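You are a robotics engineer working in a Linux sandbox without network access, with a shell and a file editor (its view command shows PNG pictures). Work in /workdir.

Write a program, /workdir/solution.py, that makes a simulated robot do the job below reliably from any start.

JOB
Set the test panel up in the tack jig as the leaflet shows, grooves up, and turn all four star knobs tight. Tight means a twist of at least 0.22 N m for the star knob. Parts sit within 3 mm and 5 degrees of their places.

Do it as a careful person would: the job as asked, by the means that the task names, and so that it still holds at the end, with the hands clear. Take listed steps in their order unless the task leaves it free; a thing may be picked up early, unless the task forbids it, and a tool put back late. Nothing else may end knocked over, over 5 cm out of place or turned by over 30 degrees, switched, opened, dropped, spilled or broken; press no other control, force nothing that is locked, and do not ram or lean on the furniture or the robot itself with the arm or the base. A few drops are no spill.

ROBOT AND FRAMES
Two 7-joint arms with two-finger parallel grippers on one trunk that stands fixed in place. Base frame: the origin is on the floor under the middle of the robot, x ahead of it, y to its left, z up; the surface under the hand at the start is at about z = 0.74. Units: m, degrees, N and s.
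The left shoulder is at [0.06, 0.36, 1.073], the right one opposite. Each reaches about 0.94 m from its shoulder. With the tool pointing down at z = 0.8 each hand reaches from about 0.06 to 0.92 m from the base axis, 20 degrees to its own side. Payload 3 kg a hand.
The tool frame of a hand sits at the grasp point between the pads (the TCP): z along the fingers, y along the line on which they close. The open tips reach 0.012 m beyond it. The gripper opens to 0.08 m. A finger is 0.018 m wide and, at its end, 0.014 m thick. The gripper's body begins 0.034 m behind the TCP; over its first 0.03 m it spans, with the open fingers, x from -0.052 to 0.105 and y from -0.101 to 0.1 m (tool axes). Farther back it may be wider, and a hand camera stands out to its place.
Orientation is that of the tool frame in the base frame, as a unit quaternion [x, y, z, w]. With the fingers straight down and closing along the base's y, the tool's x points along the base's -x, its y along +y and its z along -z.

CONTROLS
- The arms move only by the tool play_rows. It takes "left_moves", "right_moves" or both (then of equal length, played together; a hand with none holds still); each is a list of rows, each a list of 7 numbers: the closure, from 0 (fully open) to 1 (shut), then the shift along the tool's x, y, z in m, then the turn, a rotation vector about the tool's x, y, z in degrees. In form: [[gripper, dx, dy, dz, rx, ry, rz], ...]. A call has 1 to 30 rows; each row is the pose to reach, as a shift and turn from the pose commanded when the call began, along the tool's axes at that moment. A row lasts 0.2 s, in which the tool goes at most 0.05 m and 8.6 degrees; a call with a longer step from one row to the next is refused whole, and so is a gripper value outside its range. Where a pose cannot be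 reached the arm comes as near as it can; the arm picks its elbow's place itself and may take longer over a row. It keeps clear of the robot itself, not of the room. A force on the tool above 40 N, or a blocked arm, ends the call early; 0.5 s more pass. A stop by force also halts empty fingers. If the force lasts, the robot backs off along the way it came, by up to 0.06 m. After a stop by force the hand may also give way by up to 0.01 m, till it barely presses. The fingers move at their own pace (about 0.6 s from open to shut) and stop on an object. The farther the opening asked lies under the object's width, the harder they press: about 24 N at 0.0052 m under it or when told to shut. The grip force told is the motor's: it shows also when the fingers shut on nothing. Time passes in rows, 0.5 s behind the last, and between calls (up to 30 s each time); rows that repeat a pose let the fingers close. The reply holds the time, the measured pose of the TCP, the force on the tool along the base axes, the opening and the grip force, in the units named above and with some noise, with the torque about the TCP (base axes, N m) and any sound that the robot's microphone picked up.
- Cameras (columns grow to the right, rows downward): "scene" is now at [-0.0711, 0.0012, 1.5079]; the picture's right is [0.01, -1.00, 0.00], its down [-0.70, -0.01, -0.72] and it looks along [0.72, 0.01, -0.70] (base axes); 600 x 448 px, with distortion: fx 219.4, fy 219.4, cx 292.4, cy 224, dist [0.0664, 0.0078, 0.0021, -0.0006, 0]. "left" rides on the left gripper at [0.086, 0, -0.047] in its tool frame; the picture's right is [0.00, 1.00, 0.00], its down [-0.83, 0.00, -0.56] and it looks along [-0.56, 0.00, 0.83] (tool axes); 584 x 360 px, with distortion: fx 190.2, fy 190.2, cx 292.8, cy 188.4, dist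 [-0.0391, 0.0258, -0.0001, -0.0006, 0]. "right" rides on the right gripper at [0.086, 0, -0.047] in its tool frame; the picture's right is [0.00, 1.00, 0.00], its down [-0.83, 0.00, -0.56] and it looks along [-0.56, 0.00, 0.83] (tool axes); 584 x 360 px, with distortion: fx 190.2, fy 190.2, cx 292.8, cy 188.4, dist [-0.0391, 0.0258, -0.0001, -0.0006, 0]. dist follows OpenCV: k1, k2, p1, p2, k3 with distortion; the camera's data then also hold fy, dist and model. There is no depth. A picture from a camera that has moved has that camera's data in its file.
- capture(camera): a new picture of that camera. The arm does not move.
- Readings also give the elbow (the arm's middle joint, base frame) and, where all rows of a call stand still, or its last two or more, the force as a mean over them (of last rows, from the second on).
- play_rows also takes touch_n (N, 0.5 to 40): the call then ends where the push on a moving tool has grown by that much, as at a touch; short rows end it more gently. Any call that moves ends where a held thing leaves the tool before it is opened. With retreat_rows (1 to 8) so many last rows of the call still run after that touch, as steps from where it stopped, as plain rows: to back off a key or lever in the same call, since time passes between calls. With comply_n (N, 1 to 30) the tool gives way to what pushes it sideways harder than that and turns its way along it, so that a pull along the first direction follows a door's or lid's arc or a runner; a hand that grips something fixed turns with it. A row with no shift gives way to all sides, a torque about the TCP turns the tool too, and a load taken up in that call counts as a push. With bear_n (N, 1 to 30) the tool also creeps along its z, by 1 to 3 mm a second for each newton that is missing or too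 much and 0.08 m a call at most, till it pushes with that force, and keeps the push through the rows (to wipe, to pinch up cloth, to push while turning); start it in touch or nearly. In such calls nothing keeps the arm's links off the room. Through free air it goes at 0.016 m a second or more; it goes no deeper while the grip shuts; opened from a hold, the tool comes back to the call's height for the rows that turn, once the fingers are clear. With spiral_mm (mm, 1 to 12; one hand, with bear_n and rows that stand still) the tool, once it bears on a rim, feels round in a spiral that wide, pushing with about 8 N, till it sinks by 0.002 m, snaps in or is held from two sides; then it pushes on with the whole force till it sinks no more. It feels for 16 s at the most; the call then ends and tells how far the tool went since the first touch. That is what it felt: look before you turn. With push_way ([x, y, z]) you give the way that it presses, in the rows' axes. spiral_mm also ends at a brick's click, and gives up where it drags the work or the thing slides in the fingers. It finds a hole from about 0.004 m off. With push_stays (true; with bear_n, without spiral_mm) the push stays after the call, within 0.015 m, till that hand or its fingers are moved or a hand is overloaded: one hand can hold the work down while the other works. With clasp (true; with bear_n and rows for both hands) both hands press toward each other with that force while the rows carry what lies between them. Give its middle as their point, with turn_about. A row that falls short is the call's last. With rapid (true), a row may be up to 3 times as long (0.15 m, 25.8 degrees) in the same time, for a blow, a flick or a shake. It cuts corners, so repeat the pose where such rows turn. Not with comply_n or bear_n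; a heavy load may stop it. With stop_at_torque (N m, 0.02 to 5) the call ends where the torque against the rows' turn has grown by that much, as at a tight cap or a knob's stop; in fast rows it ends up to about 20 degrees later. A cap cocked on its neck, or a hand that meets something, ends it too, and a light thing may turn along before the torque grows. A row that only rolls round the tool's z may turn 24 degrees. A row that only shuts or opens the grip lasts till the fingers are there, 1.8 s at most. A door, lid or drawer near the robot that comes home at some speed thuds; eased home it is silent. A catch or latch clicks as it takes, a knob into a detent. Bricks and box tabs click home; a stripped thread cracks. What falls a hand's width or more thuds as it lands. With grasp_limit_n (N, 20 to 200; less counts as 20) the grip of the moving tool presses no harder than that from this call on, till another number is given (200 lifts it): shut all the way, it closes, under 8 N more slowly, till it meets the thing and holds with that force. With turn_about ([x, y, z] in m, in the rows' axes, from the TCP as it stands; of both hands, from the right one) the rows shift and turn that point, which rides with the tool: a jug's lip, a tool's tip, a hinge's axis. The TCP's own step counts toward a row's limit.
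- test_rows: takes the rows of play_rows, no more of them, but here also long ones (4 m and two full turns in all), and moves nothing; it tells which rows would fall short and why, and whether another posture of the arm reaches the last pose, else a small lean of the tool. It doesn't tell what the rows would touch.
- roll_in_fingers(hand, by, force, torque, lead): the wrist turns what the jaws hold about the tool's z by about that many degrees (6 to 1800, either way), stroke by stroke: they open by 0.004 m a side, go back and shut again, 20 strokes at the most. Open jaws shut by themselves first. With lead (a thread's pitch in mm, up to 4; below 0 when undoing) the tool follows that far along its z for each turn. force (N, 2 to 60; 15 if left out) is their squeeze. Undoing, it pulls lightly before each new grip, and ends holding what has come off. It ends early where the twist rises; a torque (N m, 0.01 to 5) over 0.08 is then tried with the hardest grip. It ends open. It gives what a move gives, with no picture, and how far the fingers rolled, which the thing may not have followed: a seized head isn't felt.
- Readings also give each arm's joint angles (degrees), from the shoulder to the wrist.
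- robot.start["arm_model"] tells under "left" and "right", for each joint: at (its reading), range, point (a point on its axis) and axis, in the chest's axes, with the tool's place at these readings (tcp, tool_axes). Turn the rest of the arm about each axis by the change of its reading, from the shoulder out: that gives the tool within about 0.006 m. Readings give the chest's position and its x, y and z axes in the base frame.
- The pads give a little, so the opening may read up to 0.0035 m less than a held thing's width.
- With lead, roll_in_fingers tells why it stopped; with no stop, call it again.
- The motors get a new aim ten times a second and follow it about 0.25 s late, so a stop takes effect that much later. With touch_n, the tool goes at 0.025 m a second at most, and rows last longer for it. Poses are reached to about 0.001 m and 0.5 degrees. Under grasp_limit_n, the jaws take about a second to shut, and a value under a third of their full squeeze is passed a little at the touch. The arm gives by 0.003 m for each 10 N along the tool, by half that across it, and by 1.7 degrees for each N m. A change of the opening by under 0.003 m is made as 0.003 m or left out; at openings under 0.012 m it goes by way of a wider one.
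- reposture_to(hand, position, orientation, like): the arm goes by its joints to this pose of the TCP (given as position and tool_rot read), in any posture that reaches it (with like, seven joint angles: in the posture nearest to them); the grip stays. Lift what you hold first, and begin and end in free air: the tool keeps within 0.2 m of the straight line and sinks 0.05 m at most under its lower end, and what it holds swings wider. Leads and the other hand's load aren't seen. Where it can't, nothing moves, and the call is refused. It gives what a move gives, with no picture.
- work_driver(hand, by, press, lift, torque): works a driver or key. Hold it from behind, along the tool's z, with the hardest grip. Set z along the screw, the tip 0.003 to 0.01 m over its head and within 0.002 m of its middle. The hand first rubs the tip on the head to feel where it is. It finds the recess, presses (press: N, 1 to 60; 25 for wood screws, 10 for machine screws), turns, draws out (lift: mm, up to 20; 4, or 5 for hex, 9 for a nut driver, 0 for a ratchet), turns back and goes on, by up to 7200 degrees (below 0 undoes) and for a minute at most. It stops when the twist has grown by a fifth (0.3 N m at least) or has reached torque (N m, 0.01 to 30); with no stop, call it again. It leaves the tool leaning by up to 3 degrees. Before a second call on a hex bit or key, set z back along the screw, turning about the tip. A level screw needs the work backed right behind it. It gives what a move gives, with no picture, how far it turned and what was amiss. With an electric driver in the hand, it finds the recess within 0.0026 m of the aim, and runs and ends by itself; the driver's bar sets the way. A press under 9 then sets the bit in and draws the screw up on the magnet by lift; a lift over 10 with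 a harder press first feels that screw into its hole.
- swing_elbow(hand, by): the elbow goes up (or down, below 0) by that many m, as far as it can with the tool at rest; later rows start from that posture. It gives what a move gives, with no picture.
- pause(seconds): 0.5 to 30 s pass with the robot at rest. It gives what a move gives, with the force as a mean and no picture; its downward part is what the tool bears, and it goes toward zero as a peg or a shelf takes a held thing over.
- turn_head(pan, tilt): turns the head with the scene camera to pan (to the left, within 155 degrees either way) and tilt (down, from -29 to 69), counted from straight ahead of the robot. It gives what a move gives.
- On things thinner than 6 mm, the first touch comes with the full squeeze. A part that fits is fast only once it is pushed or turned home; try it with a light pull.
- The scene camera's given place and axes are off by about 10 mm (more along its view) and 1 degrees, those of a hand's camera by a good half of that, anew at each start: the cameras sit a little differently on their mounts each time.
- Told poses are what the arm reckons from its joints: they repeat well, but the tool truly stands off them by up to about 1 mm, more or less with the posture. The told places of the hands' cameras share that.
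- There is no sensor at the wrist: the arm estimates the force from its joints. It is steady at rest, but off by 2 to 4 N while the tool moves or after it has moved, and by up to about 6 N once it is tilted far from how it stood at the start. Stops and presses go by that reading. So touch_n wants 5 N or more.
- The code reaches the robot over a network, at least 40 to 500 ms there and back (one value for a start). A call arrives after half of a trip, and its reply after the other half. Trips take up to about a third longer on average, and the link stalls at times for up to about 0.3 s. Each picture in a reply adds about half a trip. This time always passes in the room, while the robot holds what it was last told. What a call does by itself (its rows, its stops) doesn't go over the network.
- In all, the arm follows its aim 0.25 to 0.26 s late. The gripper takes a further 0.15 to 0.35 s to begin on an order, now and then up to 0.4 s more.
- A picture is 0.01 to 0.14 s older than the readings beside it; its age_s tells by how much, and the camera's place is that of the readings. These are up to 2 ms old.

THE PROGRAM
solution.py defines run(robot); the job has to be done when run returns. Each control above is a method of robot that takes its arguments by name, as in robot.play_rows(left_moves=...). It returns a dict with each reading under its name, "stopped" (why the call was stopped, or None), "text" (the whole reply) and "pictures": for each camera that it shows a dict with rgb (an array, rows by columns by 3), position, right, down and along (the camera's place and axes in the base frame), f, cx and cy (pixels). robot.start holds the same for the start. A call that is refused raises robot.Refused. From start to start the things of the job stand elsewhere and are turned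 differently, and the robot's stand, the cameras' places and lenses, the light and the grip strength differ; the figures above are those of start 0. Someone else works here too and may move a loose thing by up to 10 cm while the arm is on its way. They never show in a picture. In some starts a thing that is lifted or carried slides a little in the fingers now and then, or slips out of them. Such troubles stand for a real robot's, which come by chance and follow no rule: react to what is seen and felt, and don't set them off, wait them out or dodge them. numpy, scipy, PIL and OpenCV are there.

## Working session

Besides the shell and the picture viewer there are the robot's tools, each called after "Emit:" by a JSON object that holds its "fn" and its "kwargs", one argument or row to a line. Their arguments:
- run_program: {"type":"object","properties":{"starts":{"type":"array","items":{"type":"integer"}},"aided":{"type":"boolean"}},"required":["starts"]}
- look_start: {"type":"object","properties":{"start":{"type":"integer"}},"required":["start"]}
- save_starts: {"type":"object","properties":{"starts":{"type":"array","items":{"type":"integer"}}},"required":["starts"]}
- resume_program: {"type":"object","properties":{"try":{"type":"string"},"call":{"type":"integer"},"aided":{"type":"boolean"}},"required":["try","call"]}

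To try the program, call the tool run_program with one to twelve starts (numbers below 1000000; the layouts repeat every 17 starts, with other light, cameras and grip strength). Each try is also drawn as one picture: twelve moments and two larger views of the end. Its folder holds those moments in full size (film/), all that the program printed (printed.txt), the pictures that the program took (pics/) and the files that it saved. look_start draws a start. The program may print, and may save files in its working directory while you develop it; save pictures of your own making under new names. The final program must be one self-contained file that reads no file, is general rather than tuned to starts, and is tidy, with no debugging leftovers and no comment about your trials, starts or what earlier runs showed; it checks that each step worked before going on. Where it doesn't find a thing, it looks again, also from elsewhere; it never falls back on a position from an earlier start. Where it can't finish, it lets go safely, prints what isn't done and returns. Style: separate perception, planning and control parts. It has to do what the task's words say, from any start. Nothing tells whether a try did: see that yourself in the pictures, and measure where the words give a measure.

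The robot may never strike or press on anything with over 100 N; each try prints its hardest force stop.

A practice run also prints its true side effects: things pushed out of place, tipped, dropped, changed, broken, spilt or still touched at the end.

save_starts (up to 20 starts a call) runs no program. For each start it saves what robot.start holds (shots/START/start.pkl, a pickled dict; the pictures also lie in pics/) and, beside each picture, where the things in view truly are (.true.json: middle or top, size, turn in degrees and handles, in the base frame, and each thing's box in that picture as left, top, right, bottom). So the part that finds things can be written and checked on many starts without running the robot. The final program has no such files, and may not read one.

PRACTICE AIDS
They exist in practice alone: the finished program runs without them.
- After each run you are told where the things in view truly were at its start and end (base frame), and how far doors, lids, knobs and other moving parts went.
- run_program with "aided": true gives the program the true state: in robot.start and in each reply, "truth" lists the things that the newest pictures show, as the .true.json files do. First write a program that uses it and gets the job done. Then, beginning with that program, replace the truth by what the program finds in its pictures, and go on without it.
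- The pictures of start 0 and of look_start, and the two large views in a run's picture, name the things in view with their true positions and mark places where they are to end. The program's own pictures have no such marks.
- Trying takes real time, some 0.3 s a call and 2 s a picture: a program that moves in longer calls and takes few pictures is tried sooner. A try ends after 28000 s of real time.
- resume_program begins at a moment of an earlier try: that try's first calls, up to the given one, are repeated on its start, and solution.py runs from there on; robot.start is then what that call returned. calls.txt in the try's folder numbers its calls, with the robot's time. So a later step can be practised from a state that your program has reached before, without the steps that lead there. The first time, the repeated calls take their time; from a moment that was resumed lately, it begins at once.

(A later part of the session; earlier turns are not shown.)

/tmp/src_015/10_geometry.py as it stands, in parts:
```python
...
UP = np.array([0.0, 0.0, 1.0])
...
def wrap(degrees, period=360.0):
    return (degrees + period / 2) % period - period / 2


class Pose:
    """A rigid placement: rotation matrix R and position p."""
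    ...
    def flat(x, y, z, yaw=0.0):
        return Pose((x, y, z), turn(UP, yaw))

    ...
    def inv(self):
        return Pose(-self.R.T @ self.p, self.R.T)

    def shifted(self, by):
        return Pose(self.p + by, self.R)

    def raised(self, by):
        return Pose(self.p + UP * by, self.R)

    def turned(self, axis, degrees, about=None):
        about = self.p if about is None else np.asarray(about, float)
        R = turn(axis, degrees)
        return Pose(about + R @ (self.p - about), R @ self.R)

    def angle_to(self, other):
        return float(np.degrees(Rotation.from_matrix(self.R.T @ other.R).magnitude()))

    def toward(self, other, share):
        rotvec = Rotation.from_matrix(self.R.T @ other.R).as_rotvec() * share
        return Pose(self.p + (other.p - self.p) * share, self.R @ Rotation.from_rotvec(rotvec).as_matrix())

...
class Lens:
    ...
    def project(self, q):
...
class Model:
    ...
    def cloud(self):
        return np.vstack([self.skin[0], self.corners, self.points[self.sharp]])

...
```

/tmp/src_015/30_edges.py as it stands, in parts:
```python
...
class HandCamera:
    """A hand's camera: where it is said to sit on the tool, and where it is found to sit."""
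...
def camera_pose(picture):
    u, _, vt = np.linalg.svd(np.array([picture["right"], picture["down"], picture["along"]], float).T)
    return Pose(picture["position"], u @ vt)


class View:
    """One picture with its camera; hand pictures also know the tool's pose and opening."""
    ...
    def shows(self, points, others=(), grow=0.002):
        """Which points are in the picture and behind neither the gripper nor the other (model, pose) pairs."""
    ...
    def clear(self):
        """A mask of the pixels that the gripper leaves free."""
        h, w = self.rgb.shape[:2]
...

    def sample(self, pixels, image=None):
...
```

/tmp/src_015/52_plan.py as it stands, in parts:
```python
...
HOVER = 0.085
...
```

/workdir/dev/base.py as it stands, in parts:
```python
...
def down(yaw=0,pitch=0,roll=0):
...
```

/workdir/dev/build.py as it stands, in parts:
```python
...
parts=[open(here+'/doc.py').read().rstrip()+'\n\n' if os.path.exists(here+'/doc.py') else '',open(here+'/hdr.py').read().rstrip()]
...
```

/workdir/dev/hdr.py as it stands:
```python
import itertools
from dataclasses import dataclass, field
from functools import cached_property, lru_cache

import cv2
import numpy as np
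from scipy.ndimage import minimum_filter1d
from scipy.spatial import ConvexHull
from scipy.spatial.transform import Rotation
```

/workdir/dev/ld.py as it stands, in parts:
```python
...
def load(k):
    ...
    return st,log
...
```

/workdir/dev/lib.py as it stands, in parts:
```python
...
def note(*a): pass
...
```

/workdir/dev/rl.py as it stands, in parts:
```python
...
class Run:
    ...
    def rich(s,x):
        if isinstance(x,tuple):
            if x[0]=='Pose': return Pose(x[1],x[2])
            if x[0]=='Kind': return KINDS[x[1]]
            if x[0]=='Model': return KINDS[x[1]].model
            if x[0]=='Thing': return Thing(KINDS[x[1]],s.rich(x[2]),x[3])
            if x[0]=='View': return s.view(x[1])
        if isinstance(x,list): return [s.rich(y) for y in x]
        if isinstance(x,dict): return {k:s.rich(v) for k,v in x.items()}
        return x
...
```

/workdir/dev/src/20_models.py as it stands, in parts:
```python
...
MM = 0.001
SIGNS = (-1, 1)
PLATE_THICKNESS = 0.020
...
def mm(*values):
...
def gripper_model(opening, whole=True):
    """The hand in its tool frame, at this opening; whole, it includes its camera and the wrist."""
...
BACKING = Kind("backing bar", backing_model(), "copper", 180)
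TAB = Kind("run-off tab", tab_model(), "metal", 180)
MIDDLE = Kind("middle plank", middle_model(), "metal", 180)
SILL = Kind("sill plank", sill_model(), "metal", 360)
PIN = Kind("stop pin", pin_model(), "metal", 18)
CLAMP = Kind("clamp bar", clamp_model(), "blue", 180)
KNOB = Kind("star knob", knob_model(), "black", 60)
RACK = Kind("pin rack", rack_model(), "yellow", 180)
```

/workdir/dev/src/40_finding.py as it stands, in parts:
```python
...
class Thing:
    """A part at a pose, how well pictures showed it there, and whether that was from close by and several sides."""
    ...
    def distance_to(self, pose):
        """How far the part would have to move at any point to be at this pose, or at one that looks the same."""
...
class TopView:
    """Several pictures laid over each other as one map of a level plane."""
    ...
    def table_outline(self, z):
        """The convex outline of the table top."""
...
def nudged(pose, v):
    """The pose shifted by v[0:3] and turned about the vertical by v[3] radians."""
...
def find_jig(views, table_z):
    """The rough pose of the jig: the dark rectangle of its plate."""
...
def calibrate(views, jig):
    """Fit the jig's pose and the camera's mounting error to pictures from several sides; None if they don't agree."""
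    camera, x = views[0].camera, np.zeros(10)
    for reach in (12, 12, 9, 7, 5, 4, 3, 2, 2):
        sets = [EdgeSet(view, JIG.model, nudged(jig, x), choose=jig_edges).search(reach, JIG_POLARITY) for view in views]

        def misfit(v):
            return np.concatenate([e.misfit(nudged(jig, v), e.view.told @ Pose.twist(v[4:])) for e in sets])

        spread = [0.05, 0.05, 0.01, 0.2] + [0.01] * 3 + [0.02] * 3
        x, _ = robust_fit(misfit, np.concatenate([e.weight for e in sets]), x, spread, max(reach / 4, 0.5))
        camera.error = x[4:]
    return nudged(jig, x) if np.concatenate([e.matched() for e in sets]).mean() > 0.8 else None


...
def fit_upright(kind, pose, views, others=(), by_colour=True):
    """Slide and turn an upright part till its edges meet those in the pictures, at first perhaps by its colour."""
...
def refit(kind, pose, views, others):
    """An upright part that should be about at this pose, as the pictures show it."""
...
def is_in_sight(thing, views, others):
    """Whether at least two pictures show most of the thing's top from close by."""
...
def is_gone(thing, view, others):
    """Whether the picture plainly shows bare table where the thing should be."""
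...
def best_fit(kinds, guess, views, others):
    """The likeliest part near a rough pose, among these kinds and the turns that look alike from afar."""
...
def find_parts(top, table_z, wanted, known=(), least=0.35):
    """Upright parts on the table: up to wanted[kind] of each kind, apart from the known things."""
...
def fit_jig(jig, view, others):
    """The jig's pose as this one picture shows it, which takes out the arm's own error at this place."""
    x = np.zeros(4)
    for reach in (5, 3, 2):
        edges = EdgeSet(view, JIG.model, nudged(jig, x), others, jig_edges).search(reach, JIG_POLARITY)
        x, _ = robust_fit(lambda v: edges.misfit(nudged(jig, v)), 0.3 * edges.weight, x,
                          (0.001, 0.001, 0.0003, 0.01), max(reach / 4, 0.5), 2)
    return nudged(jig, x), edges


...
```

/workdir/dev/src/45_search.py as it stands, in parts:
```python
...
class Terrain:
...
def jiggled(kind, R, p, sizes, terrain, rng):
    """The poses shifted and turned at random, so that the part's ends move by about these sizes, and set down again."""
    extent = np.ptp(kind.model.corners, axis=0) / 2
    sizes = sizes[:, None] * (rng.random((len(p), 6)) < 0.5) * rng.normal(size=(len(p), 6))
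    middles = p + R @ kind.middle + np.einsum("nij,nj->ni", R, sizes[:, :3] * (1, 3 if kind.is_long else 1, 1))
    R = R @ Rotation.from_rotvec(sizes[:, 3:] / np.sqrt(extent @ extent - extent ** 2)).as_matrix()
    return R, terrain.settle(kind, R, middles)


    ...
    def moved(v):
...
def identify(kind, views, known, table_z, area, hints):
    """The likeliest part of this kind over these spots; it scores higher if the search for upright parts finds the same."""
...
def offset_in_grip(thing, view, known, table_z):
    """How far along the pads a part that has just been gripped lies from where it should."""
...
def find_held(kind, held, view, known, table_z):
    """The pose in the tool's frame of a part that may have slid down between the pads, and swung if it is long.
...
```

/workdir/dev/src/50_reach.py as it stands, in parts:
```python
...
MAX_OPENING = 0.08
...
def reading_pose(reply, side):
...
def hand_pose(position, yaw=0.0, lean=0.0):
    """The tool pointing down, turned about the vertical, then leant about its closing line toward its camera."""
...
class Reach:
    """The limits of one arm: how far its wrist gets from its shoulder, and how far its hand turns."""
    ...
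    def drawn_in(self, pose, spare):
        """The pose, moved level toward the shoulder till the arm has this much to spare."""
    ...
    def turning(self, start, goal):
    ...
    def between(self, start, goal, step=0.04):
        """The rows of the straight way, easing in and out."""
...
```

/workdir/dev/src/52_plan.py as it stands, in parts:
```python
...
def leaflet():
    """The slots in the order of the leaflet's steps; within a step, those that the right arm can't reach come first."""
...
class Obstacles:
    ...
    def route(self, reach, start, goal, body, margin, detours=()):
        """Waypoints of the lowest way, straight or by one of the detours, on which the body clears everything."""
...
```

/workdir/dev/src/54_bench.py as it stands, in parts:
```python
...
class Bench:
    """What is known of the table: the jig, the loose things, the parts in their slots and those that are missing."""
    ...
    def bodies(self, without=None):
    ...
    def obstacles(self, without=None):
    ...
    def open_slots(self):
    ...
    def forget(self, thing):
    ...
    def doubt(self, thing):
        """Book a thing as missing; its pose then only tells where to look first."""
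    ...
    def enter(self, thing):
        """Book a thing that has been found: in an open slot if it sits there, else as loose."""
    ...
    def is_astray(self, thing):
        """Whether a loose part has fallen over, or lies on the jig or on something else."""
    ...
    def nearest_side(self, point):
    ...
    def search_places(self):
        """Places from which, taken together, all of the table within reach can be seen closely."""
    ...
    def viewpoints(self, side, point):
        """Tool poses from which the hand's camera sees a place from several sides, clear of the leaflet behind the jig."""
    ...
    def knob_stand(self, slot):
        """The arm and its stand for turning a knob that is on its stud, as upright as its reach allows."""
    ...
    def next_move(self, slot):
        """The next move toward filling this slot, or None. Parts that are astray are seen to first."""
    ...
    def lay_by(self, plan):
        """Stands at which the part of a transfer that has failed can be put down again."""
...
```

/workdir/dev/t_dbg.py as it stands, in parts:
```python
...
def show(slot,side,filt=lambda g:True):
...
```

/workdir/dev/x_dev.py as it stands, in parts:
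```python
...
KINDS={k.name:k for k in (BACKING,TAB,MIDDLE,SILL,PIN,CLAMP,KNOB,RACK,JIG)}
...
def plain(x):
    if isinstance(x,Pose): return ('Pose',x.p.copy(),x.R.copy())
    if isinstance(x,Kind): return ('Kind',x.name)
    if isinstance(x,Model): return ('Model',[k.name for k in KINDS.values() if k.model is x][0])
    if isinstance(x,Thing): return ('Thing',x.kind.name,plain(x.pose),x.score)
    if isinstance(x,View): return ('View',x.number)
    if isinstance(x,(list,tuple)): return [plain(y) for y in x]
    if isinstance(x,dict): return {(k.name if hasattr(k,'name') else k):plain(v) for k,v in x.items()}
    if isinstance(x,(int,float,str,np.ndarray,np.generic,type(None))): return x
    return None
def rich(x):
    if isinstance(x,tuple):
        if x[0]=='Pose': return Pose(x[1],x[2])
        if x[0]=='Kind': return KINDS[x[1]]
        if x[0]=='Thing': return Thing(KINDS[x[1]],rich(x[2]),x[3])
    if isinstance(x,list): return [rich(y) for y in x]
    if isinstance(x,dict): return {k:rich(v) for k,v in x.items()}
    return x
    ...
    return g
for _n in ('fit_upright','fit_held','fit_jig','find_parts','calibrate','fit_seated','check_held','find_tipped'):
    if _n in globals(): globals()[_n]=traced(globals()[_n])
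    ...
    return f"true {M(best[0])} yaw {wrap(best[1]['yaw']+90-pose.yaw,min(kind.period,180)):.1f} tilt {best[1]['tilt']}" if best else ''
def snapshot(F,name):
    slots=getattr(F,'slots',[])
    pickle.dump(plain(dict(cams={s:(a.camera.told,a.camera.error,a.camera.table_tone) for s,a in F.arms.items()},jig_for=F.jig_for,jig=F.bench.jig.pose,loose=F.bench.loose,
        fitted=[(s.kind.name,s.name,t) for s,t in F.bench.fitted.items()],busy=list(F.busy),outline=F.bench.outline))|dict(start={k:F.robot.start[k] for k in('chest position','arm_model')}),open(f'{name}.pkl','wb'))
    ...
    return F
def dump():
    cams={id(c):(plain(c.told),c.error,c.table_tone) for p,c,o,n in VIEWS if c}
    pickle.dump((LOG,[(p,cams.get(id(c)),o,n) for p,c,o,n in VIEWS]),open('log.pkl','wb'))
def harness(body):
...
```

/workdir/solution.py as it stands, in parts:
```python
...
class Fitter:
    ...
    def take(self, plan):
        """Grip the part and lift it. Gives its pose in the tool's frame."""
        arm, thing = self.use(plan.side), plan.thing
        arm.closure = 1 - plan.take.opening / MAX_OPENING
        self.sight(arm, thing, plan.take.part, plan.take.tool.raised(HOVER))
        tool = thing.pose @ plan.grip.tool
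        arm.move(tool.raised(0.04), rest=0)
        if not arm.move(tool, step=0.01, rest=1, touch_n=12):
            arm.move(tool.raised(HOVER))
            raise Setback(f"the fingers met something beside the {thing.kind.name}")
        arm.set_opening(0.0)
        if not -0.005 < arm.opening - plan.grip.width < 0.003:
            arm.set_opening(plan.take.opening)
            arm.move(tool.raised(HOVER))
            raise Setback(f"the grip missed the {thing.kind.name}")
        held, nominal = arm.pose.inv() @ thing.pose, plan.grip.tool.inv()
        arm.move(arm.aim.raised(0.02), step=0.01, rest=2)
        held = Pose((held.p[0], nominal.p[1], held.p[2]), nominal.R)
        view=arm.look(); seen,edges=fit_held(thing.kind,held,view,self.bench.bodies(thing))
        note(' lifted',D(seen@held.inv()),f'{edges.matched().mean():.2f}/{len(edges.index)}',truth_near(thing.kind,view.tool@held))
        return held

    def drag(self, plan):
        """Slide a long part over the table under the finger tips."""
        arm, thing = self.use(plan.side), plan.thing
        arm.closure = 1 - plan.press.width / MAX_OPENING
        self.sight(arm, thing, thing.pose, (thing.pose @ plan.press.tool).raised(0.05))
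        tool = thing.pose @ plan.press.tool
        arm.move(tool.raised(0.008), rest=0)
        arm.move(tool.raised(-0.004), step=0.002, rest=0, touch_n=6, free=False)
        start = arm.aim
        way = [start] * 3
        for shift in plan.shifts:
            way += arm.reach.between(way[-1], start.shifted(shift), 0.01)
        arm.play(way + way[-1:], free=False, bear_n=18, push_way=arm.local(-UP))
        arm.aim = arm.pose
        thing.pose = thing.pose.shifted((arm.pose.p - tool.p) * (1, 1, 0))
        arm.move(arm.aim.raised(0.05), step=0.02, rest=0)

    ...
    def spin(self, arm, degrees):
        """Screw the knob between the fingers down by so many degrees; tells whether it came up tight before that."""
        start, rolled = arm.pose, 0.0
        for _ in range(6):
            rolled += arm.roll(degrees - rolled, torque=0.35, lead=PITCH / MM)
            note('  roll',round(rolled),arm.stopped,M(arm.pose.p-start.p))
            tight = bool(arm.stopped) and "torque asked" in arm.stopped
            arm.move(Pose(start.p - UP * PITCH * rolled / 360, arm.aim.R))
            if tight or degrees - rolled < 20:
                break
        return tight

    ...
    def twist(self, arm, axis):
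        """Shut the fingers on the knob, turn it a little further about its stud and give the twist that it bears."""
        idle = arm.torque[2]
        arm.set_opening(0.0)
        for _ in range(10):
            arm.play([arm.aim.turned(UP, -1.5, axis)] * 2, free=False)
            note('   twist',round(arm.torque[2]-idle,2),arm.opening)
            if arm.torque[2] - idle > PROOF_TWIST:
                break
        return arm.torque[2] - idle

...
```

```bash
cd /workdir/dev; cat > src/60_arm.py <<'EOF'
# ======================================================================
# Control: the arms
# ======================================================================

NOMINAL_TABLE_Z = 0.74


class Setback(Exception):
    """A step didn't work out and has to be planned anew."""


class Arm:
    """Plays tool paths, given as poses in the base frame, and keeps the latest readings."""

    def __init__(self, robot, side):
        self.robot, self.side, self.reach = robot, side, Reach(robot.start, side)
        self.camera = None
        self.load, self.held = None, None
        self.read(robot.start)
        self.aim = self.pose
        self.closure = 1 - min(self.opening / MAX_OPENING, 1.0)
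        self.easy_posture = robot.start[side + "_joint angles"]

    def read(self, reply):
        """Take in a reply. `load` is the part in the hand, and `held` is its pose in the tool's frame."""
        self.pose = reading_pose(reply, self.side)
        self.force = np.array(reply[self.side + "_force"], float)
        self.torque = np.array(reply[self.side + "_torque"], float)
        self.opening = float(reply[self.side + "_opening"])
        self.stopped = reply.get("stopped") or ""
        if self.load:
            self.load.pose = self.pose @ self.held
            if self.opening < 0.006 or "left the tool" in self.stopped:
                name, self.load, self.aim = self.load.kind.name, None, self.pose
                raise Setback(f"the {name} slipped out of the fingers")

    def call(self, control, **arguments):
        try:
            reply = getattr(self.robot, control)(**arguments)
        except self.robot.Refused as refusal:
            raise Setback(f"the {self.side} arm refused a move: {refusal}") from None
        self.read(reply)
        return reply

    def first_look(self, table_z):
        """A picture at rest, which also tells where the camera is said to sit and what the table top looks like."""
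        picture = self.robot.capture(camera=self.side)["pictures"][self.side]
        self.camera = HandCamera(self.pose.inv() @ camera_pose(picture))
        view = View(picture, self.camera, self.opening)
        spots = np.stack(np.meshgrid(np.arange(0.58, 0.92, 0.01), np.arange(-0.5, 0.5, 0.01), [table_z]), -1).reshape(-1, 3)
        self.camera.table_tone = np.median(view.sample(view.project(spots[view.shows(spots)]), view.tone), axis=0)
        return view

    def look(self):
        picture = self.robot.capture(camera=self.side)["pictures"][self.side]
        return View(picture, self.camera, self.opening)

    def play(self, poses, free=True, **options):
        """Go through the poses, one to a row; tells whether all rows ran. Not free, the tool may be touching something."""
        poses = list(poses)
        while poses:
            count = 1
            while count < min(len(poses), 30) and self.aim.angle_to(poses[count]) < 150:
                count += 1
            steps = [self.aim.inv() @ pose for pose in poses[:count]]
            rows = [[self.closure, *step.p.tolist(), *Rotation.from_matrix(step.R).as_rotvec(degrees=True).tolist()]
                    for step in steps]
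            self.call("play_rows", **{self.side + "_moves": rows}, **options)
            self.aim, poses = poses[count - 1], poses[count:]
            astray = np.linalg.norm(self.aim.p - self.pose.p) > (0.003 if free else 0.012)
            if self.stopped or astray or self.aim.angle_to(self.pose) > 4:
                self.aim = self.pose
                return False
            if free:
                self.aim = self.aim.toward(self.pose, 0.3)
        return True

    def move(self, *goals, step=0.04, rest=1, **options):
        """Go to each goal in turn along straight lines, and rest at the last."""
        poses, start = [], self.aim
        for goal in goals:
            poses += self.reach.between(start, goal, step)
            start = goal
        return self.play(poses + [start] * rest, **options)

    def rise(self, by, rest=0):
        self.move(self.reach.drawn_in(self.aim.raised(by), self.reach.LEAST_SPARE - 0.002), step=0.02, rest=rest)

    def lower(self, tool, force=7, beyond=0.004):
        """Go down to the tool pose, or a little beyond, till something is touched; gives how far above it that was."""
        self.move(tool.raised(-beyond), step=0.003, rest=0, touch_n=force, free=False)
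        return self.pose.p[2] - tool.p[2]

    def press(self, poses, force, **options):
        """Go through the poses while bearing down with this force."""
        self.play(poses, free=False, bear_n=force, push_way=(-UP @ self.aim.R).tolist(), **options)
        self.aim = self.pose

    def intend_opening(self, opening):
        """Have the fingers go to this opening during the next move."""
        self.closure = float(np.clip(1 - opening / MAX_OPENING, 0, 1))

    def set_opening(self, opening):
        self.intend_opening(opening)
        self.play([self.aim] * 2)

    def let_go(self, opening):
        self.load, self.aim = None, self.pose
        self.set_opening(opening)
        self.rise(0.06, rest=2)

    def roll(self, degrees, **options):
        """Turn what is between the fingers stroke by stroke; gives the degrees rolled, and ends with the fingers open."""
        reply = self.call("roll_in_fingers", hand=self.side, by=min(degrees, 1800), force=15, **options)
        self.aim = self.pose
        self.intend_opening(self.opening)
        return abs(reply.get("fingers rolled") or 0.0)

    def unwind(self, pose):
        """Go to a pose in free air by the joints, into a posture like the one at the start."""
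        self.call("reposture_to", hand=self.side, position=pose.p.tolist(),
                  orientation=Rotation.from_matrix(pose.R).as_quat().tolist(), like=list(self.easy_posture))
        self.aim = self.pose


class Crew:
    """The two arms over the bench: one works while the other waits aside."""

    def __init__(self, robot):
        self.arms = {side: Arm(robot, side) for side in ("left", "right")}
        self.busy = set(self.arms)
        self.bench = None

    def use(self, side):
        """The arm on this side, with the other one out of its way."""
        for other in self.busy - {side}:
            self.park(self.arms[other])
        self.busy.add(side)
        return self.arms[side]

    def park(self, arm):
        arm.intend_opening(MAX_OPENING)
        goal = hand_pose((0.42, arm.reach.sign * 0.56, NOMINAL_TABLE_Z + 0.24))
        try:
            self.travel(arm, goal)
        except Setback:
            arm.rise(NOMINAL_TABLE_Z + 0.3 - arm.pose.p[2])
            arm.unwind(goal.raised(0.06))
        self.busy.discard(arm.side)

    def travel(self, arm, goal):
        """Up, over whatever lies in the way, and down to the goal. A load is carried low and gently."""
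        for extra in (0.0, 0.02):
            way = []
            if self.bench:
                body = gripper_model(round(arm.opening, 2)).cloud[::3]
                if arm.load:
                    body = np.vstack([body, arm.held(arm.load.kind.model.cloud[::2])])
                margin = extra + (0.012 if arm.load else 0.055 if self.bench.missing else 0.02)
                way = self.bench.obstacles(arm.load).route(arm.reach, arm.aim, goal, body, margin, self.bench.detours if arm.load else ())
            if arm.move(*way, goal, step=0.025 if arm.load else 0.04, rest=2):
                return
            note('  SHORT', arm.stopped, M(goal.p - arm.pose.p), round(goal.angle_to(arm.pose)))
        arm.reach.failed.append(goal)
        raise Setback(f"the {arm.side} arm didn't get where it was to go")

    def picture_from(self, arm, pose):
        self.travel(arm, pose)
        return arm.look()

    def pictures_from(self, arm, poses):
        """Pictures from those of the poses that the arm gets to."""
        views = []
        for pose in poses:
            with suppress(Setback):
                views.append(self.picture_from(arm, pose))
        return views
EOF
cat > src/65_scout.py <<'EOF'
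# ======================================================================
# Control: looking for things
# ======================================================================

PARTS = {BACKING: 2, TAB: 4, MIDDLE: 1, SILL: 2, PIN: 4, CLAMP: 2, KNOB: 4, RACK: 1}


class Scout:
    """Moves the hands' cameras about and keeps the bench up to date with what they show."""

    def __init__(self, crew):
        self.crew = crew
        self.bench = None
        self.jig_for = {}

    def get_bearings(self):
        """Find the jig, fit each hand's camera to it, and find the parts. `jig_for` is the jig as each arm reckons it."""
        views, rough = [], None
        for x, y, height, lean in ((0.62, 0.27, 0.28, -15), (0.70, 0.20, 0.24, -5), (0.60, 0.36, 0.32, -20)):
            for arm in self.crew.arms.values():
                arm.move(hand_pose((x, arm.reach.sign * y, NOMINAL_TABLE_Z + height), 0, lean), rest=2)
                views.append(arm.look() if arm.camera else arm.first_look(NOMINAL_TABLE_Z))
            rough = find_jig(views, NOMINAL_TABLE_Z)
            if rough:
                break
        else:
            raise Setback("the jig wasn't found")
        for side in self.crew.arms:
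            arm = self.crew.use(side)
            self.jig_for[side] = self.measure_jig(arm, rough)
            stands = ((0.78, 0.36, -90, -5), (0.80, 0.30, 0, 0), (0.64, 0.30, 0, -15))
            views += self.crew.pictures_from(arm, [hand_pose((x, arm.reach.sign * y, rough.p[2] + 0.17), arm.reach.sign * yaw, lean)
                                                   for x, y, yaw, lean in stands])
        jig = self.jig_for["left"].toward(self.jig_for["right"], 0.5)
        top = TopView(views, (0.45, -0.62), (1.05, 0.62))
        reaches = {side: arm.reach for side, arm in self.crew.arms.items()}
        bench = self.bench = self.crew.bench = Bench(reaches, jig, top.table_outline(jig.p[2] - PLATE_THICKNESS))
        bench.loose = find_parts(top, bench.table_z, PARTS, [bench.jig])
        for kind, count in PARTS.items():
            found = [thing for thing in bench.loose if thing.kind is kind]
            bench.missing += [Thing(kind, found[0].pose if found else jig) for _ in range(count - len(found))]

    def measure_jig(self, arm, rough):
        """Pictures of the jig from several sides, and from more if those don't agree."""
        s, views = arm.reach.sign, []
        for stands in ((((-0.03, 0, 0.13), 0, 0), ((-0.07, 0, 0.125), 0, 20), ((-0.02, s * 0.03, 0.135), -90, 0), ((-0.04, s * 0.05, 0.14), -180, 0)),
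                       (((-0.04, 0, 0.16), -135, 0), ((-0.04, s * 0.02, 0.16), -45, 5), ((-0.03, s * 0.03, 0.15), 45, 0))):
            views += self.crew.pictures_from(arm, [hand_pose(rough.p + offset, s * yaw, lean) for offset, yaw, lean in stands])
            arm.camera.error = np.zeros(6)
            jig = calibrate(views, rough) if len(views) > 2 else None
            if jig:
                return jig
        raise Setback(f"the {arm.side} camera's pictures of the jig don't agree")

    def look_round(self, point, side=None):
        """Pictures of a place from several sides, beginning at the side that the hand is nearest to."""
        arm = self.crew.use(side or self.bench.nearest_side(point))
        arm.intend_opening(MAX_OPENING)
        poses = self.bench.viewpoints(arm.side, point)
        if poses and arm.reach.turning(arm.aim, poses[0]) > arm.reach.turning(arm.aim, poses[-1]):
            poses.reverse()
        return self.crew.pictures_from(arm, poses)

    def sight(self, arm, thing, tool):
        """Look at a loose part from just above before it is touched; it is a setback if it or a neighbour has moved."""
        bench, view = self.bench, self.crew.picture_from(arm, tool)
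        gone = [other for other in bench.loose if not other.sure and is_gone(other, view, bench.bodies(other))]
        if thing.is_upright:
            seen = refit(thing.kind, thing.pose, [view], bench.bodies(thing))
            note(' sight', round(seen.score, 2), D(thing.pose.inv() @ seen.pose), truth_near(thing.kind, seen.pose))
            pose = Pose(seen.pose.p, thing.pose.R) if thing.kind is PIN else seen.pose
            if seen.score > 0.3 and thing.distance_to(pose) < 0.005:
                thing.pose, gone = pose, [other for other in gone if other is not thing]
            elif not thing.sure:
                gone.append(thing)
        for other in gone:
            bench.doubt(other)
        if gone:
            raise Setback(f"the {gone[-1].kind.name} isn't where it was")

    def sits_right(self, slot, views):
        """Whether these pictures, all from one hand, show the slot's part in its place."""
        thing = self.bench.fitted[slot]
        side = next(side for side, arm in self.crew.arms.items() if arm.camera is views[0].camera)
        expected = self.jig_for[side] @ self.bench.jig.pose.inv() @ thing.pose
        others = self.bench.bodies(thing)
        seen = best_fit((KNOB,), expected, views, others) if slot.kind is KNOB else fit_upright(slot.kind, expected, views, others, False)
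        off = expected.inv() @ seen.pose
        note(' sits', slot, len(views), round(seen.score, 2), D(off), truth_near(slot.kind, Pose.flat(.755, .05, .76) @ slot.place))
        return seen.score > 0.4 and np.linalg.norm(off.p) < 0.0027 and (slot.kind in (PIN, KNOB) or abs(off.yaw) < 5)

    def confirm(self, arm, slot):
        """See that a part that has just been let go sits in its slot."""
        if not self.sits_right(slot, [arm.look()]):
            views = self.look_round(self.bench.jig.pose(slot.place.p), arm.side)
            if not (views and self.sits_right(slot, views)):
                raise Setback(f"{slot} doesn't sit right")

    def review(self, views):
        """Bring all that these pictures show well up to date; what isn't where it was is booked as missing."""
        bench = self.bench
        for slot, thing in list(bench.fitted.items()):
            if not thing.sure and is_in_sight(thing, views, bench.bodies(thing)) and not self.sits_right(slot, views):
                bench.doubt(thing)
        for thing in list(bench.loose):
            others = bench.bodies(thing)
            if sum(is_gone(thing, view, others) for view in views) >= 2:
                bench.doubt(thing)
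            elif thing.is_upright and not thing.sure and is_in_sight(thing, views, others):
                seen = refit(thing.kind, thing.pose, views, others)
                note('  review', thing.kind.name, round(seen.score, 2), D(thing.pose.inv() @ seen.pose))
                if seen.score > 0.3:
                    thing.pose = seen.pose
                else:
                    bench.doubt(thing)

    def search(self):
        """Look for the missing things where they last were, then all over the table; those not found are given up."""
        bench, visited = self.bench, []
        while bench.missing:
            places = [thing.centre for thing in bench.missing]
            places += sorted(bench.search_places(), key=lambda place: np.linalg.norm(place - places[0]))
            place = next((place for place in places if all(np.linalg.norm((place - other)[:2]) > 0.05 for other in visited)), None)
            if place is None:
                print("Not found:", ", ".join(thing.kind.name for thing in bench.missing))
                bench.missing = []
                return
            visited.append(place)
            views = self.look_round(place)
            self.review(views) if views else None
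            for lost in sorted(bench.missing, key=lambda thing: -thing.kind.model.radius) if views else ():
                found = self.pick_out(lost, views, place)
                if found:
                    bench.forget(lost)
                    bench.enter(found)

    def pick_out(self, lost, views, place):
        """The missing thing if it lies about this place, checked from close by; else None."""
        bench = self.bench
        hints = [bench.jig.pose @ slot.place for slot in bench.open_slots() if slot.kind is lost.kind]
        hints = [pose for pose in (lost.pose, *hints) if np.linalg.norm(pose.p - place) < 0.2]
        area = bench.area(place, 0.2)
        if not len(area):
            return None
        found = identify(lost.kind, views, bench.things(), bench.table_z, area, hints)
        note(' search', lost.kind.name, M(place), 'at', M(found.centre), round(found.pose.tilt), round(found.score, 2), truth_near(found.kind, found.pose))
        if found.score > 0.05 and (found.score < 0.2 or np.linalg.norm((found.centre - place)[:2]) > 0.05):
            views, area, first = self.look_round(found.centre), bench.area(found.centre, 0.04), found
            if not (views and len(area)):
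                return None
            self.review(views)
            found = identify(lost.kind, views, bench.things(), bench.table_z, area, [first.pose, *hints])
            found.score += 0.04 * (found.distance_to(first.pose) < 0.004)
            note('  closer', M(found.centre), round(found.pose.tilt), round(found.score, 2), truth_near(found.kind, found.pose))
        found.sure = True
        return found if found.score > 0.14 else None
EOF
cat > src/70_work.py <<'EOF'
# ======================================================================
# Control: handling the parts
# ======================================================================

PITCH = 0.00125
PROOF_TWIST = 0.45
NUDGES = mm((0, 0, 0), (0, 1.3, 0), (0, -1.3, 0), (1.3, 0, 0), (-1.3, 0, 0), (0, 2.6, 0), (0, -2.6, 0))


class Handler:
    """Carries out planned moves. Each raises a Setback where a check fails, with the hand empty and clear."""

    def __init__(self, crew, scout):
        self.crew, self.scout, self.bench = crew, scout, scout.bench

    def carry_out(self, move):
        arm = self.crew.use(move.side)
        try:
            if isinstance(move, Drag):
                self.drag(arm, move)
            elif move.slot:
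                self.fit(arm, move)
            else:
                self.take(arm, move)
                self.set_down(arm, move.leave)
        except Setback:
            self.bench.doubt(move.thing)
            if arm.load:
                self.put_aside(arm, move)
            else:
                arm.rise(0.04)
            raise

    def put_aside(self, arm, move):
        """Get rid of the load safely: on a free spot, else where it was taken, else on what lies under it."""
        thing = arm.load
        for stand in self.bench.lay_by(move):
            with suppress(Setback):
                self.set_down(arm, stand) if arm.load else None
        with suppress(Setback):
            if arm.load:
                arm.lower(arm.aim.raised(self.bench.table_z - thing.pose(thing.kind.model.corners)[:, 2].min()))
                arm.let_go(move.take.opening)
        arm.rise(0.02)

    def take(self, arm, move):
        """Grip the part, see that it is between the pads as planned, and lift it."""
        thing, bench = move.thing, self.bench
        thing.pose = move.take.part
        arm.intend_opening(move.take.opening)
        self.scout.sight(arm, thing, move.take.tool.raised(HOVER))
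        tool = thing.pose @ move.grip.tool
        try:
            arm.move(tool.raised(0.04), rest=0)
            if not arm.move(tool, step=0.01, touch_n=12) and not arm.move(tool, step=0.003, touch_n=12):
                raise Setback(f"the fingers didn't get down beside the {thing.kind.name}")
            arm.set_opening(0.0)
            if not -0.005 < arm.opening - move.grip.width < 0.003:
                raise Setback(f"the grip missed the {thing.kind.name}")
            held, planned = arm.pose.inv() @ thing.pose, move.grip.tool.inv()
            held = Pose((held.p[0], planned.p[1], held.p[2]), planned.R)
            thing.pose = arm.pose @ held
            if offset_in_grip(thing, arm.look(), bench.things(thing), bench.table_z) > 0.005 and not thing.sure:
                raise Setback(f"the {thing.kind.name} isn't between the pads as it should be")
        except Setback:
            arm.reach.failed.append(tool)
            arm.let_go(move.take.opening)
            raise
        arm.load, arm.held, thing.sure = thing, held, False
        arm.move(arm.aim.raised(0.02), step=0.01, rest=0)

    def look_at_load(self, arm):
        """Take a picture and correct the load's pose in the hand by it."""
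        view, before = arm.look(), arm.held
        arm.held = find_held(arm.load.kind, arm.held, view, self.bench.things(arm.load), self.bench.table_z)
        note(' held', D(arm.held @ before.inv()), truth_near(arm.load.kind, view.tool @ arm.held), 'open', arm.opening)
        return view

    def set_down(self, arm, stand):
        """Put the load on the table. Unless it is left upright, it has to be looked for again."""
        thing = arm.load
        self.crew.travel(arm, (stand.part @ arm.held.inv()).raised(0.022 if stand.part.p[2] > self.bench.table_z + 0.001 else 0.012))
        self.look_at_load(arm)
        tool = stand.part @ arm.held.inv()
        short = arm.lower(tool, beyond=0.008)
        if short > 0.002:
            short = arm.lower(tool, 12)
        if short > 0.005 and thing.kind is PIN:
            arm.press([arm.aim] * 3, 8, spiral_mm=3)
        note('  set down', M(short))
        pose = Pose((*thing.pose.p[:2], stand.part.p[2]), stand.part.R)
        arm.let_go(stand.opening)
        thing.pose = pose
        if short > 0.003 or not thing.is_upright:
            self.bench.doubt(thing)

    def drag(self, arm, move):
        """Slide a long part over the table under the finger tips."""
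        thing = move.thing
        arm.intend_opening(move.press.width)
        self.scout.sight(arm, thing, (thing.pose @ move.press.tool).raised(0.05))
        tool = thing.pose @ move.press.tool
        arm.move(tool.raised(0.008), rest=0)
        short = arm.lower(tool, beyond=0.006)
        if short > 0.002:
            short = arm.lower(tool, 12, beyond=0.006)
        if abs(short) > 0.004:
            raise Setback(f"the finger tips didn't meet the top of the {thing.kind.name}")
        way = [arm.aim] * 3
        for shift in move.shifts:
            way += arm.reach.between(way[-1], way[0].shifted(shift), 0.01)
        arm.press(way + way[-1:], 18)
        thing.pose, thing.sure = thing.pose.shifted((arm.pose.p - tool.p) * (1, 1, 0)), False
        arm.rise(0.05)
        seen = refit(thing.kind, thing.pose, [arm.look()], self.bench.bodies(thing))
        note(' dragged', round(seen.score, 2), D(thing.pose.inv() @ seen.pose))
        if seen.score < 0.3:
            raise Setback(f"the {thing.kind.name} didn't come along")
        thing.pose = seen.pose

    def fit(self, arm, move):
        """Take a part, bring it into its slot, let go and see that it sits there."""
        slot, bench = move.slot, self.bench
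        self.take(arm, move)
        self.insert(arm, move)
        if slot.kind is KNOB:
            self.start_thread(arm)
        arm.let_go(move.leave.opening)
        bench.forget(move.thing)
        move.thing.pose = (bench.jig.pose @ slot.place).raised(0.001 * (slot.kind is KNOB))
        bench.fitted[slot] = move.thing
        self.scout.confirm(arm, slot)

    def insert(self, arm, move):
        """Bring the load over its slot, line it up by a picture and let it down."""
        slot, bench, jig = move.slot, self.bench, self.scout.jig_for[arm.side]
        place = bench.jig.pose.inv() @ move.leave.part
        early = place.p[2] - slot.place.p[2] if slot.kind is PIN else 0.0
        depth = slot.entry - (place.p[2] - slot.place.p[2])
        aside = slot.place.R @ mm(1.5, 0, 0) * (slot.kind is SILL)
        over = (jig @ place.shifted(aside) @ arm.held.inv()).raised(depth + 0.008)
        if slot.kind is PIN:
            over = over.shifted(jig.R @ (np.sign(place.p[0]) * 0.004, 0, 0))
            self.crew.travel(arm, over.raised(0.04))
            arm.move(over, step=0.01, rest=2, touch_n=15)
        else:
            self.crew.travel(arm, over)
        view = self.look_at_load(arm)
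        if abs(arm.opening - move.grip.width + 0.001) > 0.0045 or arm.held.angle_to(move.grip.tool.inv()) > 8:
            raise Setback(f"the {slot.kind.name} has shifted in the fingers")
        jig = fit_jig(jig, view, bench.bodies(move.thing)[1:] + [(slot.kind.model, view.tool @ arm.held)])
        tool = jig @ place @ arm.held.inv()
        for nudge in NUDGES:
            spot = tool.shifted(jig.R @ (aside + nudge))
            arm.move(spot.raised(depth + 0.003), step=0.005)
            short = self.seat(arm, spot, slot.kind, early)
            if short < max(0.002 if slot.kind is KNOB else 0.0025, depth / 3):
                break
            arm.move(arm.pose.raised(max(depth + 0.003 - short, 0.002)), step=0.005, rest=0, free=False)
        else:
            arm.reach.failed.append(tool)
            raise Setback(f"{slot} doesn't go in")
        if slot.kind is SILL:
            spot = spot.shifted(-jig.R @ aside)
            arm.move(arm.aim.raised(0.0015), Pose((*spot.p[:2], arm.aim.p[2] + 0.001), spot.R), step=0.001, free=False)
            arm.lower(spot)
            note('  slide', M(arm.pose.p - tool.p), arm.force)

    def seat(self, arm, tool, kind, early):
        """Let the load down, push if it stops short, and then feel round for the way in; gives how far short it ends."""
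        beyond = 0.002 if early > 0.001 or kind is KNOB else 0.004
        short = arm.lower(tool, 7, beyond)
        note('  lower', M(arm.pose.p - tool.p), arm.force)
        if short > 0.002:
            short = arm.lower(tool, 14, beyond)
            note('  firm', M(arm.pose.p - tool.p), arm.force)
        if short > 0.0025 and kind in (BACKING, TAB, PIN, CLAMP) and early < 0.001:
            arm.press([arm.aim] * 3, 8, spiral_mm=3)
            short = arm.pose.p[2] - tool.p[2]
            note('  spiral', M(arm.pose.p - tool.p), arm.force, arm.stopped[28:60])
        return short

    def start_thread(self, arm):
        """Screw the knob that is held on its stud's tip most of the way down, and try it with a light pull."""
        start, arm.load = arm.pose, None
        for _ in range(3):
            self.spin(arm, 1800)
            arm.set_opening(0.0)
            if arm.opening < 0.025:
                arm.let_go(0.05)
                raise Setback("the star knob came off its stud")
            low = arm.aim
            arm.move(low.raised(0.006), step=0.002, touch_n=10, free=False)
            rise = arm.pose.p[2] - low.p[2]
            note('  pull', M(rise), arm.force, arm.opening)
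            arm.lower(low, 10, 0.0) if rise > 0.004 else arm.move(low, step=0.002, free=False)
            if rise < 0.004:
                return
            arm.set_opening(0.046)
            arm.move(Pose(start.p, arm.aim.R))

    def spin(self, arm, degrees):
        """Screw the knob between the fingers down by so many degrees, or till it comes up tight."""
        start, rolled = arm.pose, 0.0
        for _ in range(6):
            rolled += arm.roll(degrees - rolled, torque=0.35, lead=PITCH / MM)
            note('  roll', round(rolled), arm.stopped[:40], M(arm.pose.p - start.p))
            ended = "torque asked" in arm.stopped or "nothing" in arm.stopped
            arm.move(Pose(start.p - UP * PITCH * rolled / 360, arm.aim.R))
            if ended or degrees - rolled < 20:
                break

    def twist(self, arm, axis):
        """Shut the fingers on the knob, turn it a little further about its stud and give the twist that it bears."""
        idle = arm.torque[2]
        arm.set_opening(0.0)
        for _ in range(10):
            arm.play([arm.aim.turned(UP, -1.5, axis)] * 2, free=False)
            if arm.torque[2] - idle > PROOF_TWIST:
                break
        note('   twist', round(arm.torque[2] - idle, 2), arm.opening)
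        return arm.torque[2] - idle

    def tighten(self, slot):
        """Turn a knob that is on its stud till it bears the proof twist; tells whether it did so from the first."""
        bench, knob = self.bench, self.bench.fitted[slot]
        side, stand = bench.knob_stand(slot)
        if stand is None:
            raise Setback(f"no hand gets at {slot}")
        arm, jig = self.crew.use(side), self.scout.jig_for[side]
        tool, axis = jig @ bench.jig.pose.inv() @ stand.tool, jig(slot.place.p)
        for attempt in range(5):
            arm.intend_opening(stand.opening)
            seen = best_fit((KNOB,), jig @ slot.place, [self.crew.picture_from(arm, tool.raised(0.04))], bench.bodies(knob))
            note('tighten', slot, side, round(seen.score, 2), truth_near(KNOB, seen.pose))
            reached = arm.move(tool.turned(UP, wrap(seen.pose.yaw - stand.part.yaw, 60), axis), step=0.01, rest=2, touch_n=15)
            twist = self.twist(arm, axis) if reached else 0.0
            there, arm.aim = arm.opening > 0.025, arm.pose
            arm.set_opening(stand.opening)
            if reached and there and twist < PROOF_TWIST:
                self.spin(arm, 1080)
            arm.let_go(stand.opening)
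            if not there:
                bench.doubt(knob)
                raise Setback(f"{slot} isn't on its stud")
            if twist >= PROOF_TWIST:
                knob.pose = bench.jig.pose @ slot.place
                return attempt == 0
        raise Setback(f"{slot} doesn't come up tight")


# ======================================================================
# Control: the job
# ======================================================================

MOVES_PER_SLOT = 16


class Job:
    """Works through the leaflet, planning each move from what the bench holds at that moment."""

    def __init__(self, robot):
        self.crew = Crew(robot)
        self.scout = Scout(self.crew)
        self.tight = set()

    def do(self):
        self.scout.get_bearings()
        self.finish()

    def finish(self):
        bench, handler = self.scout.bench, Handler(self.crew, self.scout)
        for _ in range(4):
            self.fill_slots(bench, handler)
            try:
                self.tighten_knobs(bench, handler)
            except Setback as setback:
                print(f"Setback: {setback}")
                note('SETBACK', setback)
                continue
            for end in SIGNS:
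                self.scout.review(self.scout.look_round(bench.jig.pose((0, end * 0.07, 0))))
            if not bench.open_slots():
                return

    def fill_slots(self, bench, handler):
        tries = Counter()
        self.scout.search()
        while bench.open_slots():
            slot = bench.open_slots()[0]
            tries[slot] += 1
            if tries[slot] > MOVES_PER_SLOT:
                raise Setback(f"{slot} couldn't be fitted")
            move = bench.next_move(slot)
            note(describe(self, slot, move))
            try:
                handler.carry_out(move) if move else self.look_again(bench, slot, tries)
            except Setback as setback:
                print(f"Setback: {setback}")
                note('SETBACK', setback)
            self.scout.search()
            self.tight.clear()

    def look_again(self, bench, slot, tries):
        """With no move in sight for a slot, have the parts for it looked for afresh."""
        tries[slot] += MOVES_PER_SLOT // 3
        things = [thing for thing in bench.loose if thing.kind is slot.kind or bench.is_astray(thing)]
        for thing in things:
            bench.doubt(thing)
        if not any(thing.kind is slot.kind for thing in things):
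            bench.missing.append(Thing(slot.kind, bench.jig.pose))

    def tighten_knobs(self, bench, handler):
        """Go round the knobs till all are found tight, as turning one may ease its fellow."""
        slots = [slot for slot in bench.slots if slot.kind is KNOB]
        for _ in range(4):
            for slot in slots:
                if slot not in self.tight:
                    if not handler.tighten(slot):
                        self.tight -= {other for other in slots if other.place.p[0] == slot.place.p[0]}
                    self.tight.add(slot)
            slots.reverse()

    def left_undone(self):
        bench = self.scout.bench
        slots = bench.slots if bench else leaflet()
        return ([f"{slot} isn't fitted" for slot in slots if not bench or slot not in bench.fitted]
                + [f"{slot} isn't tight" for slot in slots if slot.kind is KNOB and slot not in self.tight])


def run(robot):
    job = Job(robot)
    try:
        job.do()
    except Setback as setback:
        print(f"Giving up: {setback}")
    for side in sorted(job.crew.busy):
        with suppress(Setback):
            job.crew.park(job.crew.arms[side])
    undone = job.left_undone()
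    print("Not done: " + "; ".join(undone) if undone else "The panel is set up and all four knobs are tight.")
EOF
python - <<'EOF'
p='/workdir/dev/src/40_finding.py'; s=open(p).read()
s=s.replace("    return nudged(jig, x), edges\n","    return nudged(jig, x)\n")
open(p,'w').write(s)
p='/workdir/dev/hdr.py'; s=open(p).read()
s=s.replace("from dataclasses import dataclass, field\n","from collections import Counter\nfrom contextlib import suppress\nfrom dataclasses import dataclass\n")
open(p,'w').write(s)
p='/workdir/dev/x_dev.py'; s=open(p).read()
s=s.replace("for _n in ('fit_upright','fit_held','fit_jig','find_parts','calibrate','fit_seated','check_held','find_tipped'):","for _n in ('fit_upright','find_held','fit_jig','find_parts','calibrate','refit','identify','offset_in_grip','best_fit'):")
s=s.replace("if isinstance(x,Thing): return ('Thing',x.kind.name,plain(x.pose),x.score)","if isinstance(x,Thing): return ('Thing',x.kind.name,plain(x.pose),x.score,x.sure)")
s=s.replace("return Thing(KINDS[x[1]],rich(x[2]),x[3])","return Thing(KINDS[x[1]],rich(x[2]),*x[3:])")
a=s.index('def snapshot'); b=s.index('def dump')
s=s[:a]+'''def snapshot(J):
    B=J.scout.bench; C=J.crew
    d=plain(dict(cams={s:(a.camera.told,a.camera.error,a.camera.table_tone) for s,a in C.arms.items()},jig_for=J.scout.jig_for,jig=B.jig.pose,loose=B.loose,missing=B.missing,
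        fitted=[(B.slots.index(s),t) for s,t in B.fitted.items()],busy=list(C.busy),outline=B.outline,easy={s:list(a.easy_posture) for s,a in C.arms.items()},failed={s:a.reach.failed for s,a in C.arms.items()}))
    d['start']={k:C.arms['left'].robot.start[k] for k in('chest position','arm_model')}
    SNAPS[CALLS[0]]=d; pickle.dump(SNAPS,open('snaps.pkl','wb'))
SNAPS={}
def restore(robot,path,call):
    d=pickle.load(open(path,'rb'))[call]; CALLS[0]=call
    robot.start={**d.pop('start'),**robot.start}
    d=rich(d); J=Job(robot); C=J.crew
    for s,a in C.arms.items():
        a.camera=HandCamera(d['cams'][s][0]); a.camera.error,a.camera.table_tone=d['cams'][s][1:]; a.easy_posture=d['easy'][s]; a.reach.failed=d['failed'][s]
    J.scout.jig_for=d['jig_for']; C.busy=set(d['busy']); B=C.bench=J.scout.bench=Bench({s:a.reach for s,a in C.arms.items()},d['jig'],d['outline']); B.loose=d['loose']; B.missing=d['missing']
    for i,t in d['fitted']: B.fitted[B.slots[i]]=t
    return J
def lean_of(T): return round(np.degrees(np.arcsin(T.R[2,0])))
def describe(J,slot,m):
    snapshot(J); t=f"t={J.crew.arms['left'].robot.last['time_s']:.0f}" if 'last' in vars(J.crew.arms['left'].robot) else ''
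    if m is None: return f'NO MOVE {slot} {t}'
    if isinstance(m,Drag): return f'DRAG {m.thing.kind.name} {M(m.thing.pose.p)} {M(m.shifts[-1])} lean {lean_of(m.press.tool)} {t}'
    if m.slot: return f'FIT {slot} {m.side} {m.cost:.1f} {M(m.grip.tool.p)} lean {lean_of(m.grip.tool)} {t}'
    return f'MOVE {m.thing.kind.name} {m.side} {m.cost:.1f} {M(m.thing.centre)} tilt {m.take.part.tilt:.0f}>{m.leave.part.tilt:.0f} lean {lean_of(m.take.tool)}>{lean_of(m.leave.tool)} w {M(m.grip.width)} to {M(m.leave.part.p)} {t}'
'''+s[b:]
s+='''
_run=run
run=harness(_run)
'''
open(p,'w').write(s)
p='/workdir/dev/rl.py'; s=open(p).read()
s=s.replace("return Thing(KINDS[x[1]],s.rich(x[2]),x[3])","return Thing(KINDS[x[1]],s.rich(x[2]),*x[3:])")
open(p,'w').write(s)
EOF
cat >> lib.py <<'EOF'
def M(v): return np.round(np.asarray(v)*1000,1).tolist()
def D(pose): return f"{M(pose.p)} {np.round(Rotation.from_matrix(pose.R).as_rotvec(degrees=True),1).tolist()}"
def truth_near(*a): return ''
EOF
python build.py x_dev.py && cat > t_p2.py <<'EOF'
# planner dry run on an old snapshot
from rl import *
import time,sys
def oldbench(name):
    d=pickle.load(open(f'/workdir/runs/{name}/s0.pkl','rb')); r=Run.__new__(Run); st=d.pop('start'); d=r.rich(d)
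    B=Bench({s:Reach(st,s) for s in('left','right')},d['jig'],d['outline']); B.loose=d['loose']; return B
def lean_of(T): return round(np.degrees(np.arcsin(T.R[2,0])))
def describe(slot,m):
    if m is None: return f'NO MOVE {slot}'
    if isinstance(m,Drag): return f'DRAG {m.thing.kind.name} {M(m.thing.pose.p)} {M(m.shifts[-1])} lean {lean_of(m.press.tool)}'
    if m.slot: return f'FIT {slot} {m.side} {m.cost:.1f} lean {lean_of(m.grip.tool)}'
    return f'MOVE {m.thing.kind.name} {m.side} {m.cost:.1f} {M(m.thing.centre)} tilt {m.take.part.tilt:.0f}>{m.leave.part.tilt:.0f} lean {lean_of(m.take.tool)}>{lean_of(m.leave.tool)} w {M(m.grip.width)} to {M(m.leave.part.p)}'
def step(B,show=True):
    slot=B.open_slots()[0]; t=time.time(); m=B.next_move(slot)
    if show or m is None: print(describe(slot,m),f'{time.time()-t:.1f}s')
    if m is None: return None
    if isinstance(m,Drag): m.thing.pose=m.thing.pose.shifted(m.shifts[-1])
    elif m.slot: B.forget(m.thing); m.thing.pose=B.jig.pose@slot.place; B.fitted[slot]=m.thing
    else: m.thing.pose=m.leave.part
    return m
if __name__=='__main__':
    B=oldbench(sys.argv[1])
    while B.open_slots() and step(B): pass
EOF
python t_p2.py 014_start3
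```

```text
FIT the far backing bar left 0.4 lean 10 0.7s
DRAG backing bar [626.1, 323.3, 739.2] [-24.0, 0.2, 0.0] lean 0 1.9s
FIT the near backing bar left 0.1 lean 10 0.0s
FIT the far left run-off tab left 0.2 lean 10 0.4s
FIT the near left run-off tab left 0.4 lean 20 0.2s
FIT the far right run-off tab right 0.1 lean 10 0.0s
FIT the near right run-off tab right 0.1 lean 10 0.0s
FIT the middle plank left 0.1 lean 10 0.1s
FIT the near sill plank left 0.0 lean 10 0.1s
DRAG sill plank [909.3, 364.6, 739.2] [-91.0, -30.7, 0.0] lean 30 0.1s
FIT the far sill plank left 1.4 lean 22 0.0s
MOVE stop pin right 0.0 [765.4, -165.1, 768.7] tilt 0>0 lean 8>8 w 22.0 to [585.0, 49.8, 739.2] 3.4s
FIT the far left stop pin left 7.4 lean 14 3.1s
FIT the near left stop pin right 1.5 lean 8 2.1s
FIT the far right stop pin right 9.0 lean 24 1.2s
FIT the near right stop pin right 1.5 lean 8 1.1s
MOVE clamp bar right 0.8 [837.0, -244.2, 745.2] tilt 0>0 lean 16>16 w 22.0 to [555.0, 49.8, 739.2] 1.6s
FIT the far clamp bar left 1.3 lean 16 0.3s
DRAG clamp bar [906.4, -252.9, 739.2] [-83.0, -12.9, 0.0] lean 24 0.1s
FIT the near clamp bar right 0.4 lean 22 0.0s
FIT the far left star knob left 0.3 lean -8 0.1s
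FIT the near left star knob right 0.5 lean -8 0.0s
FIT the far right star knob right 0.7 lean -8 0.0s
FIT the near right star knob right 0.0 lean 0 0.0s
```

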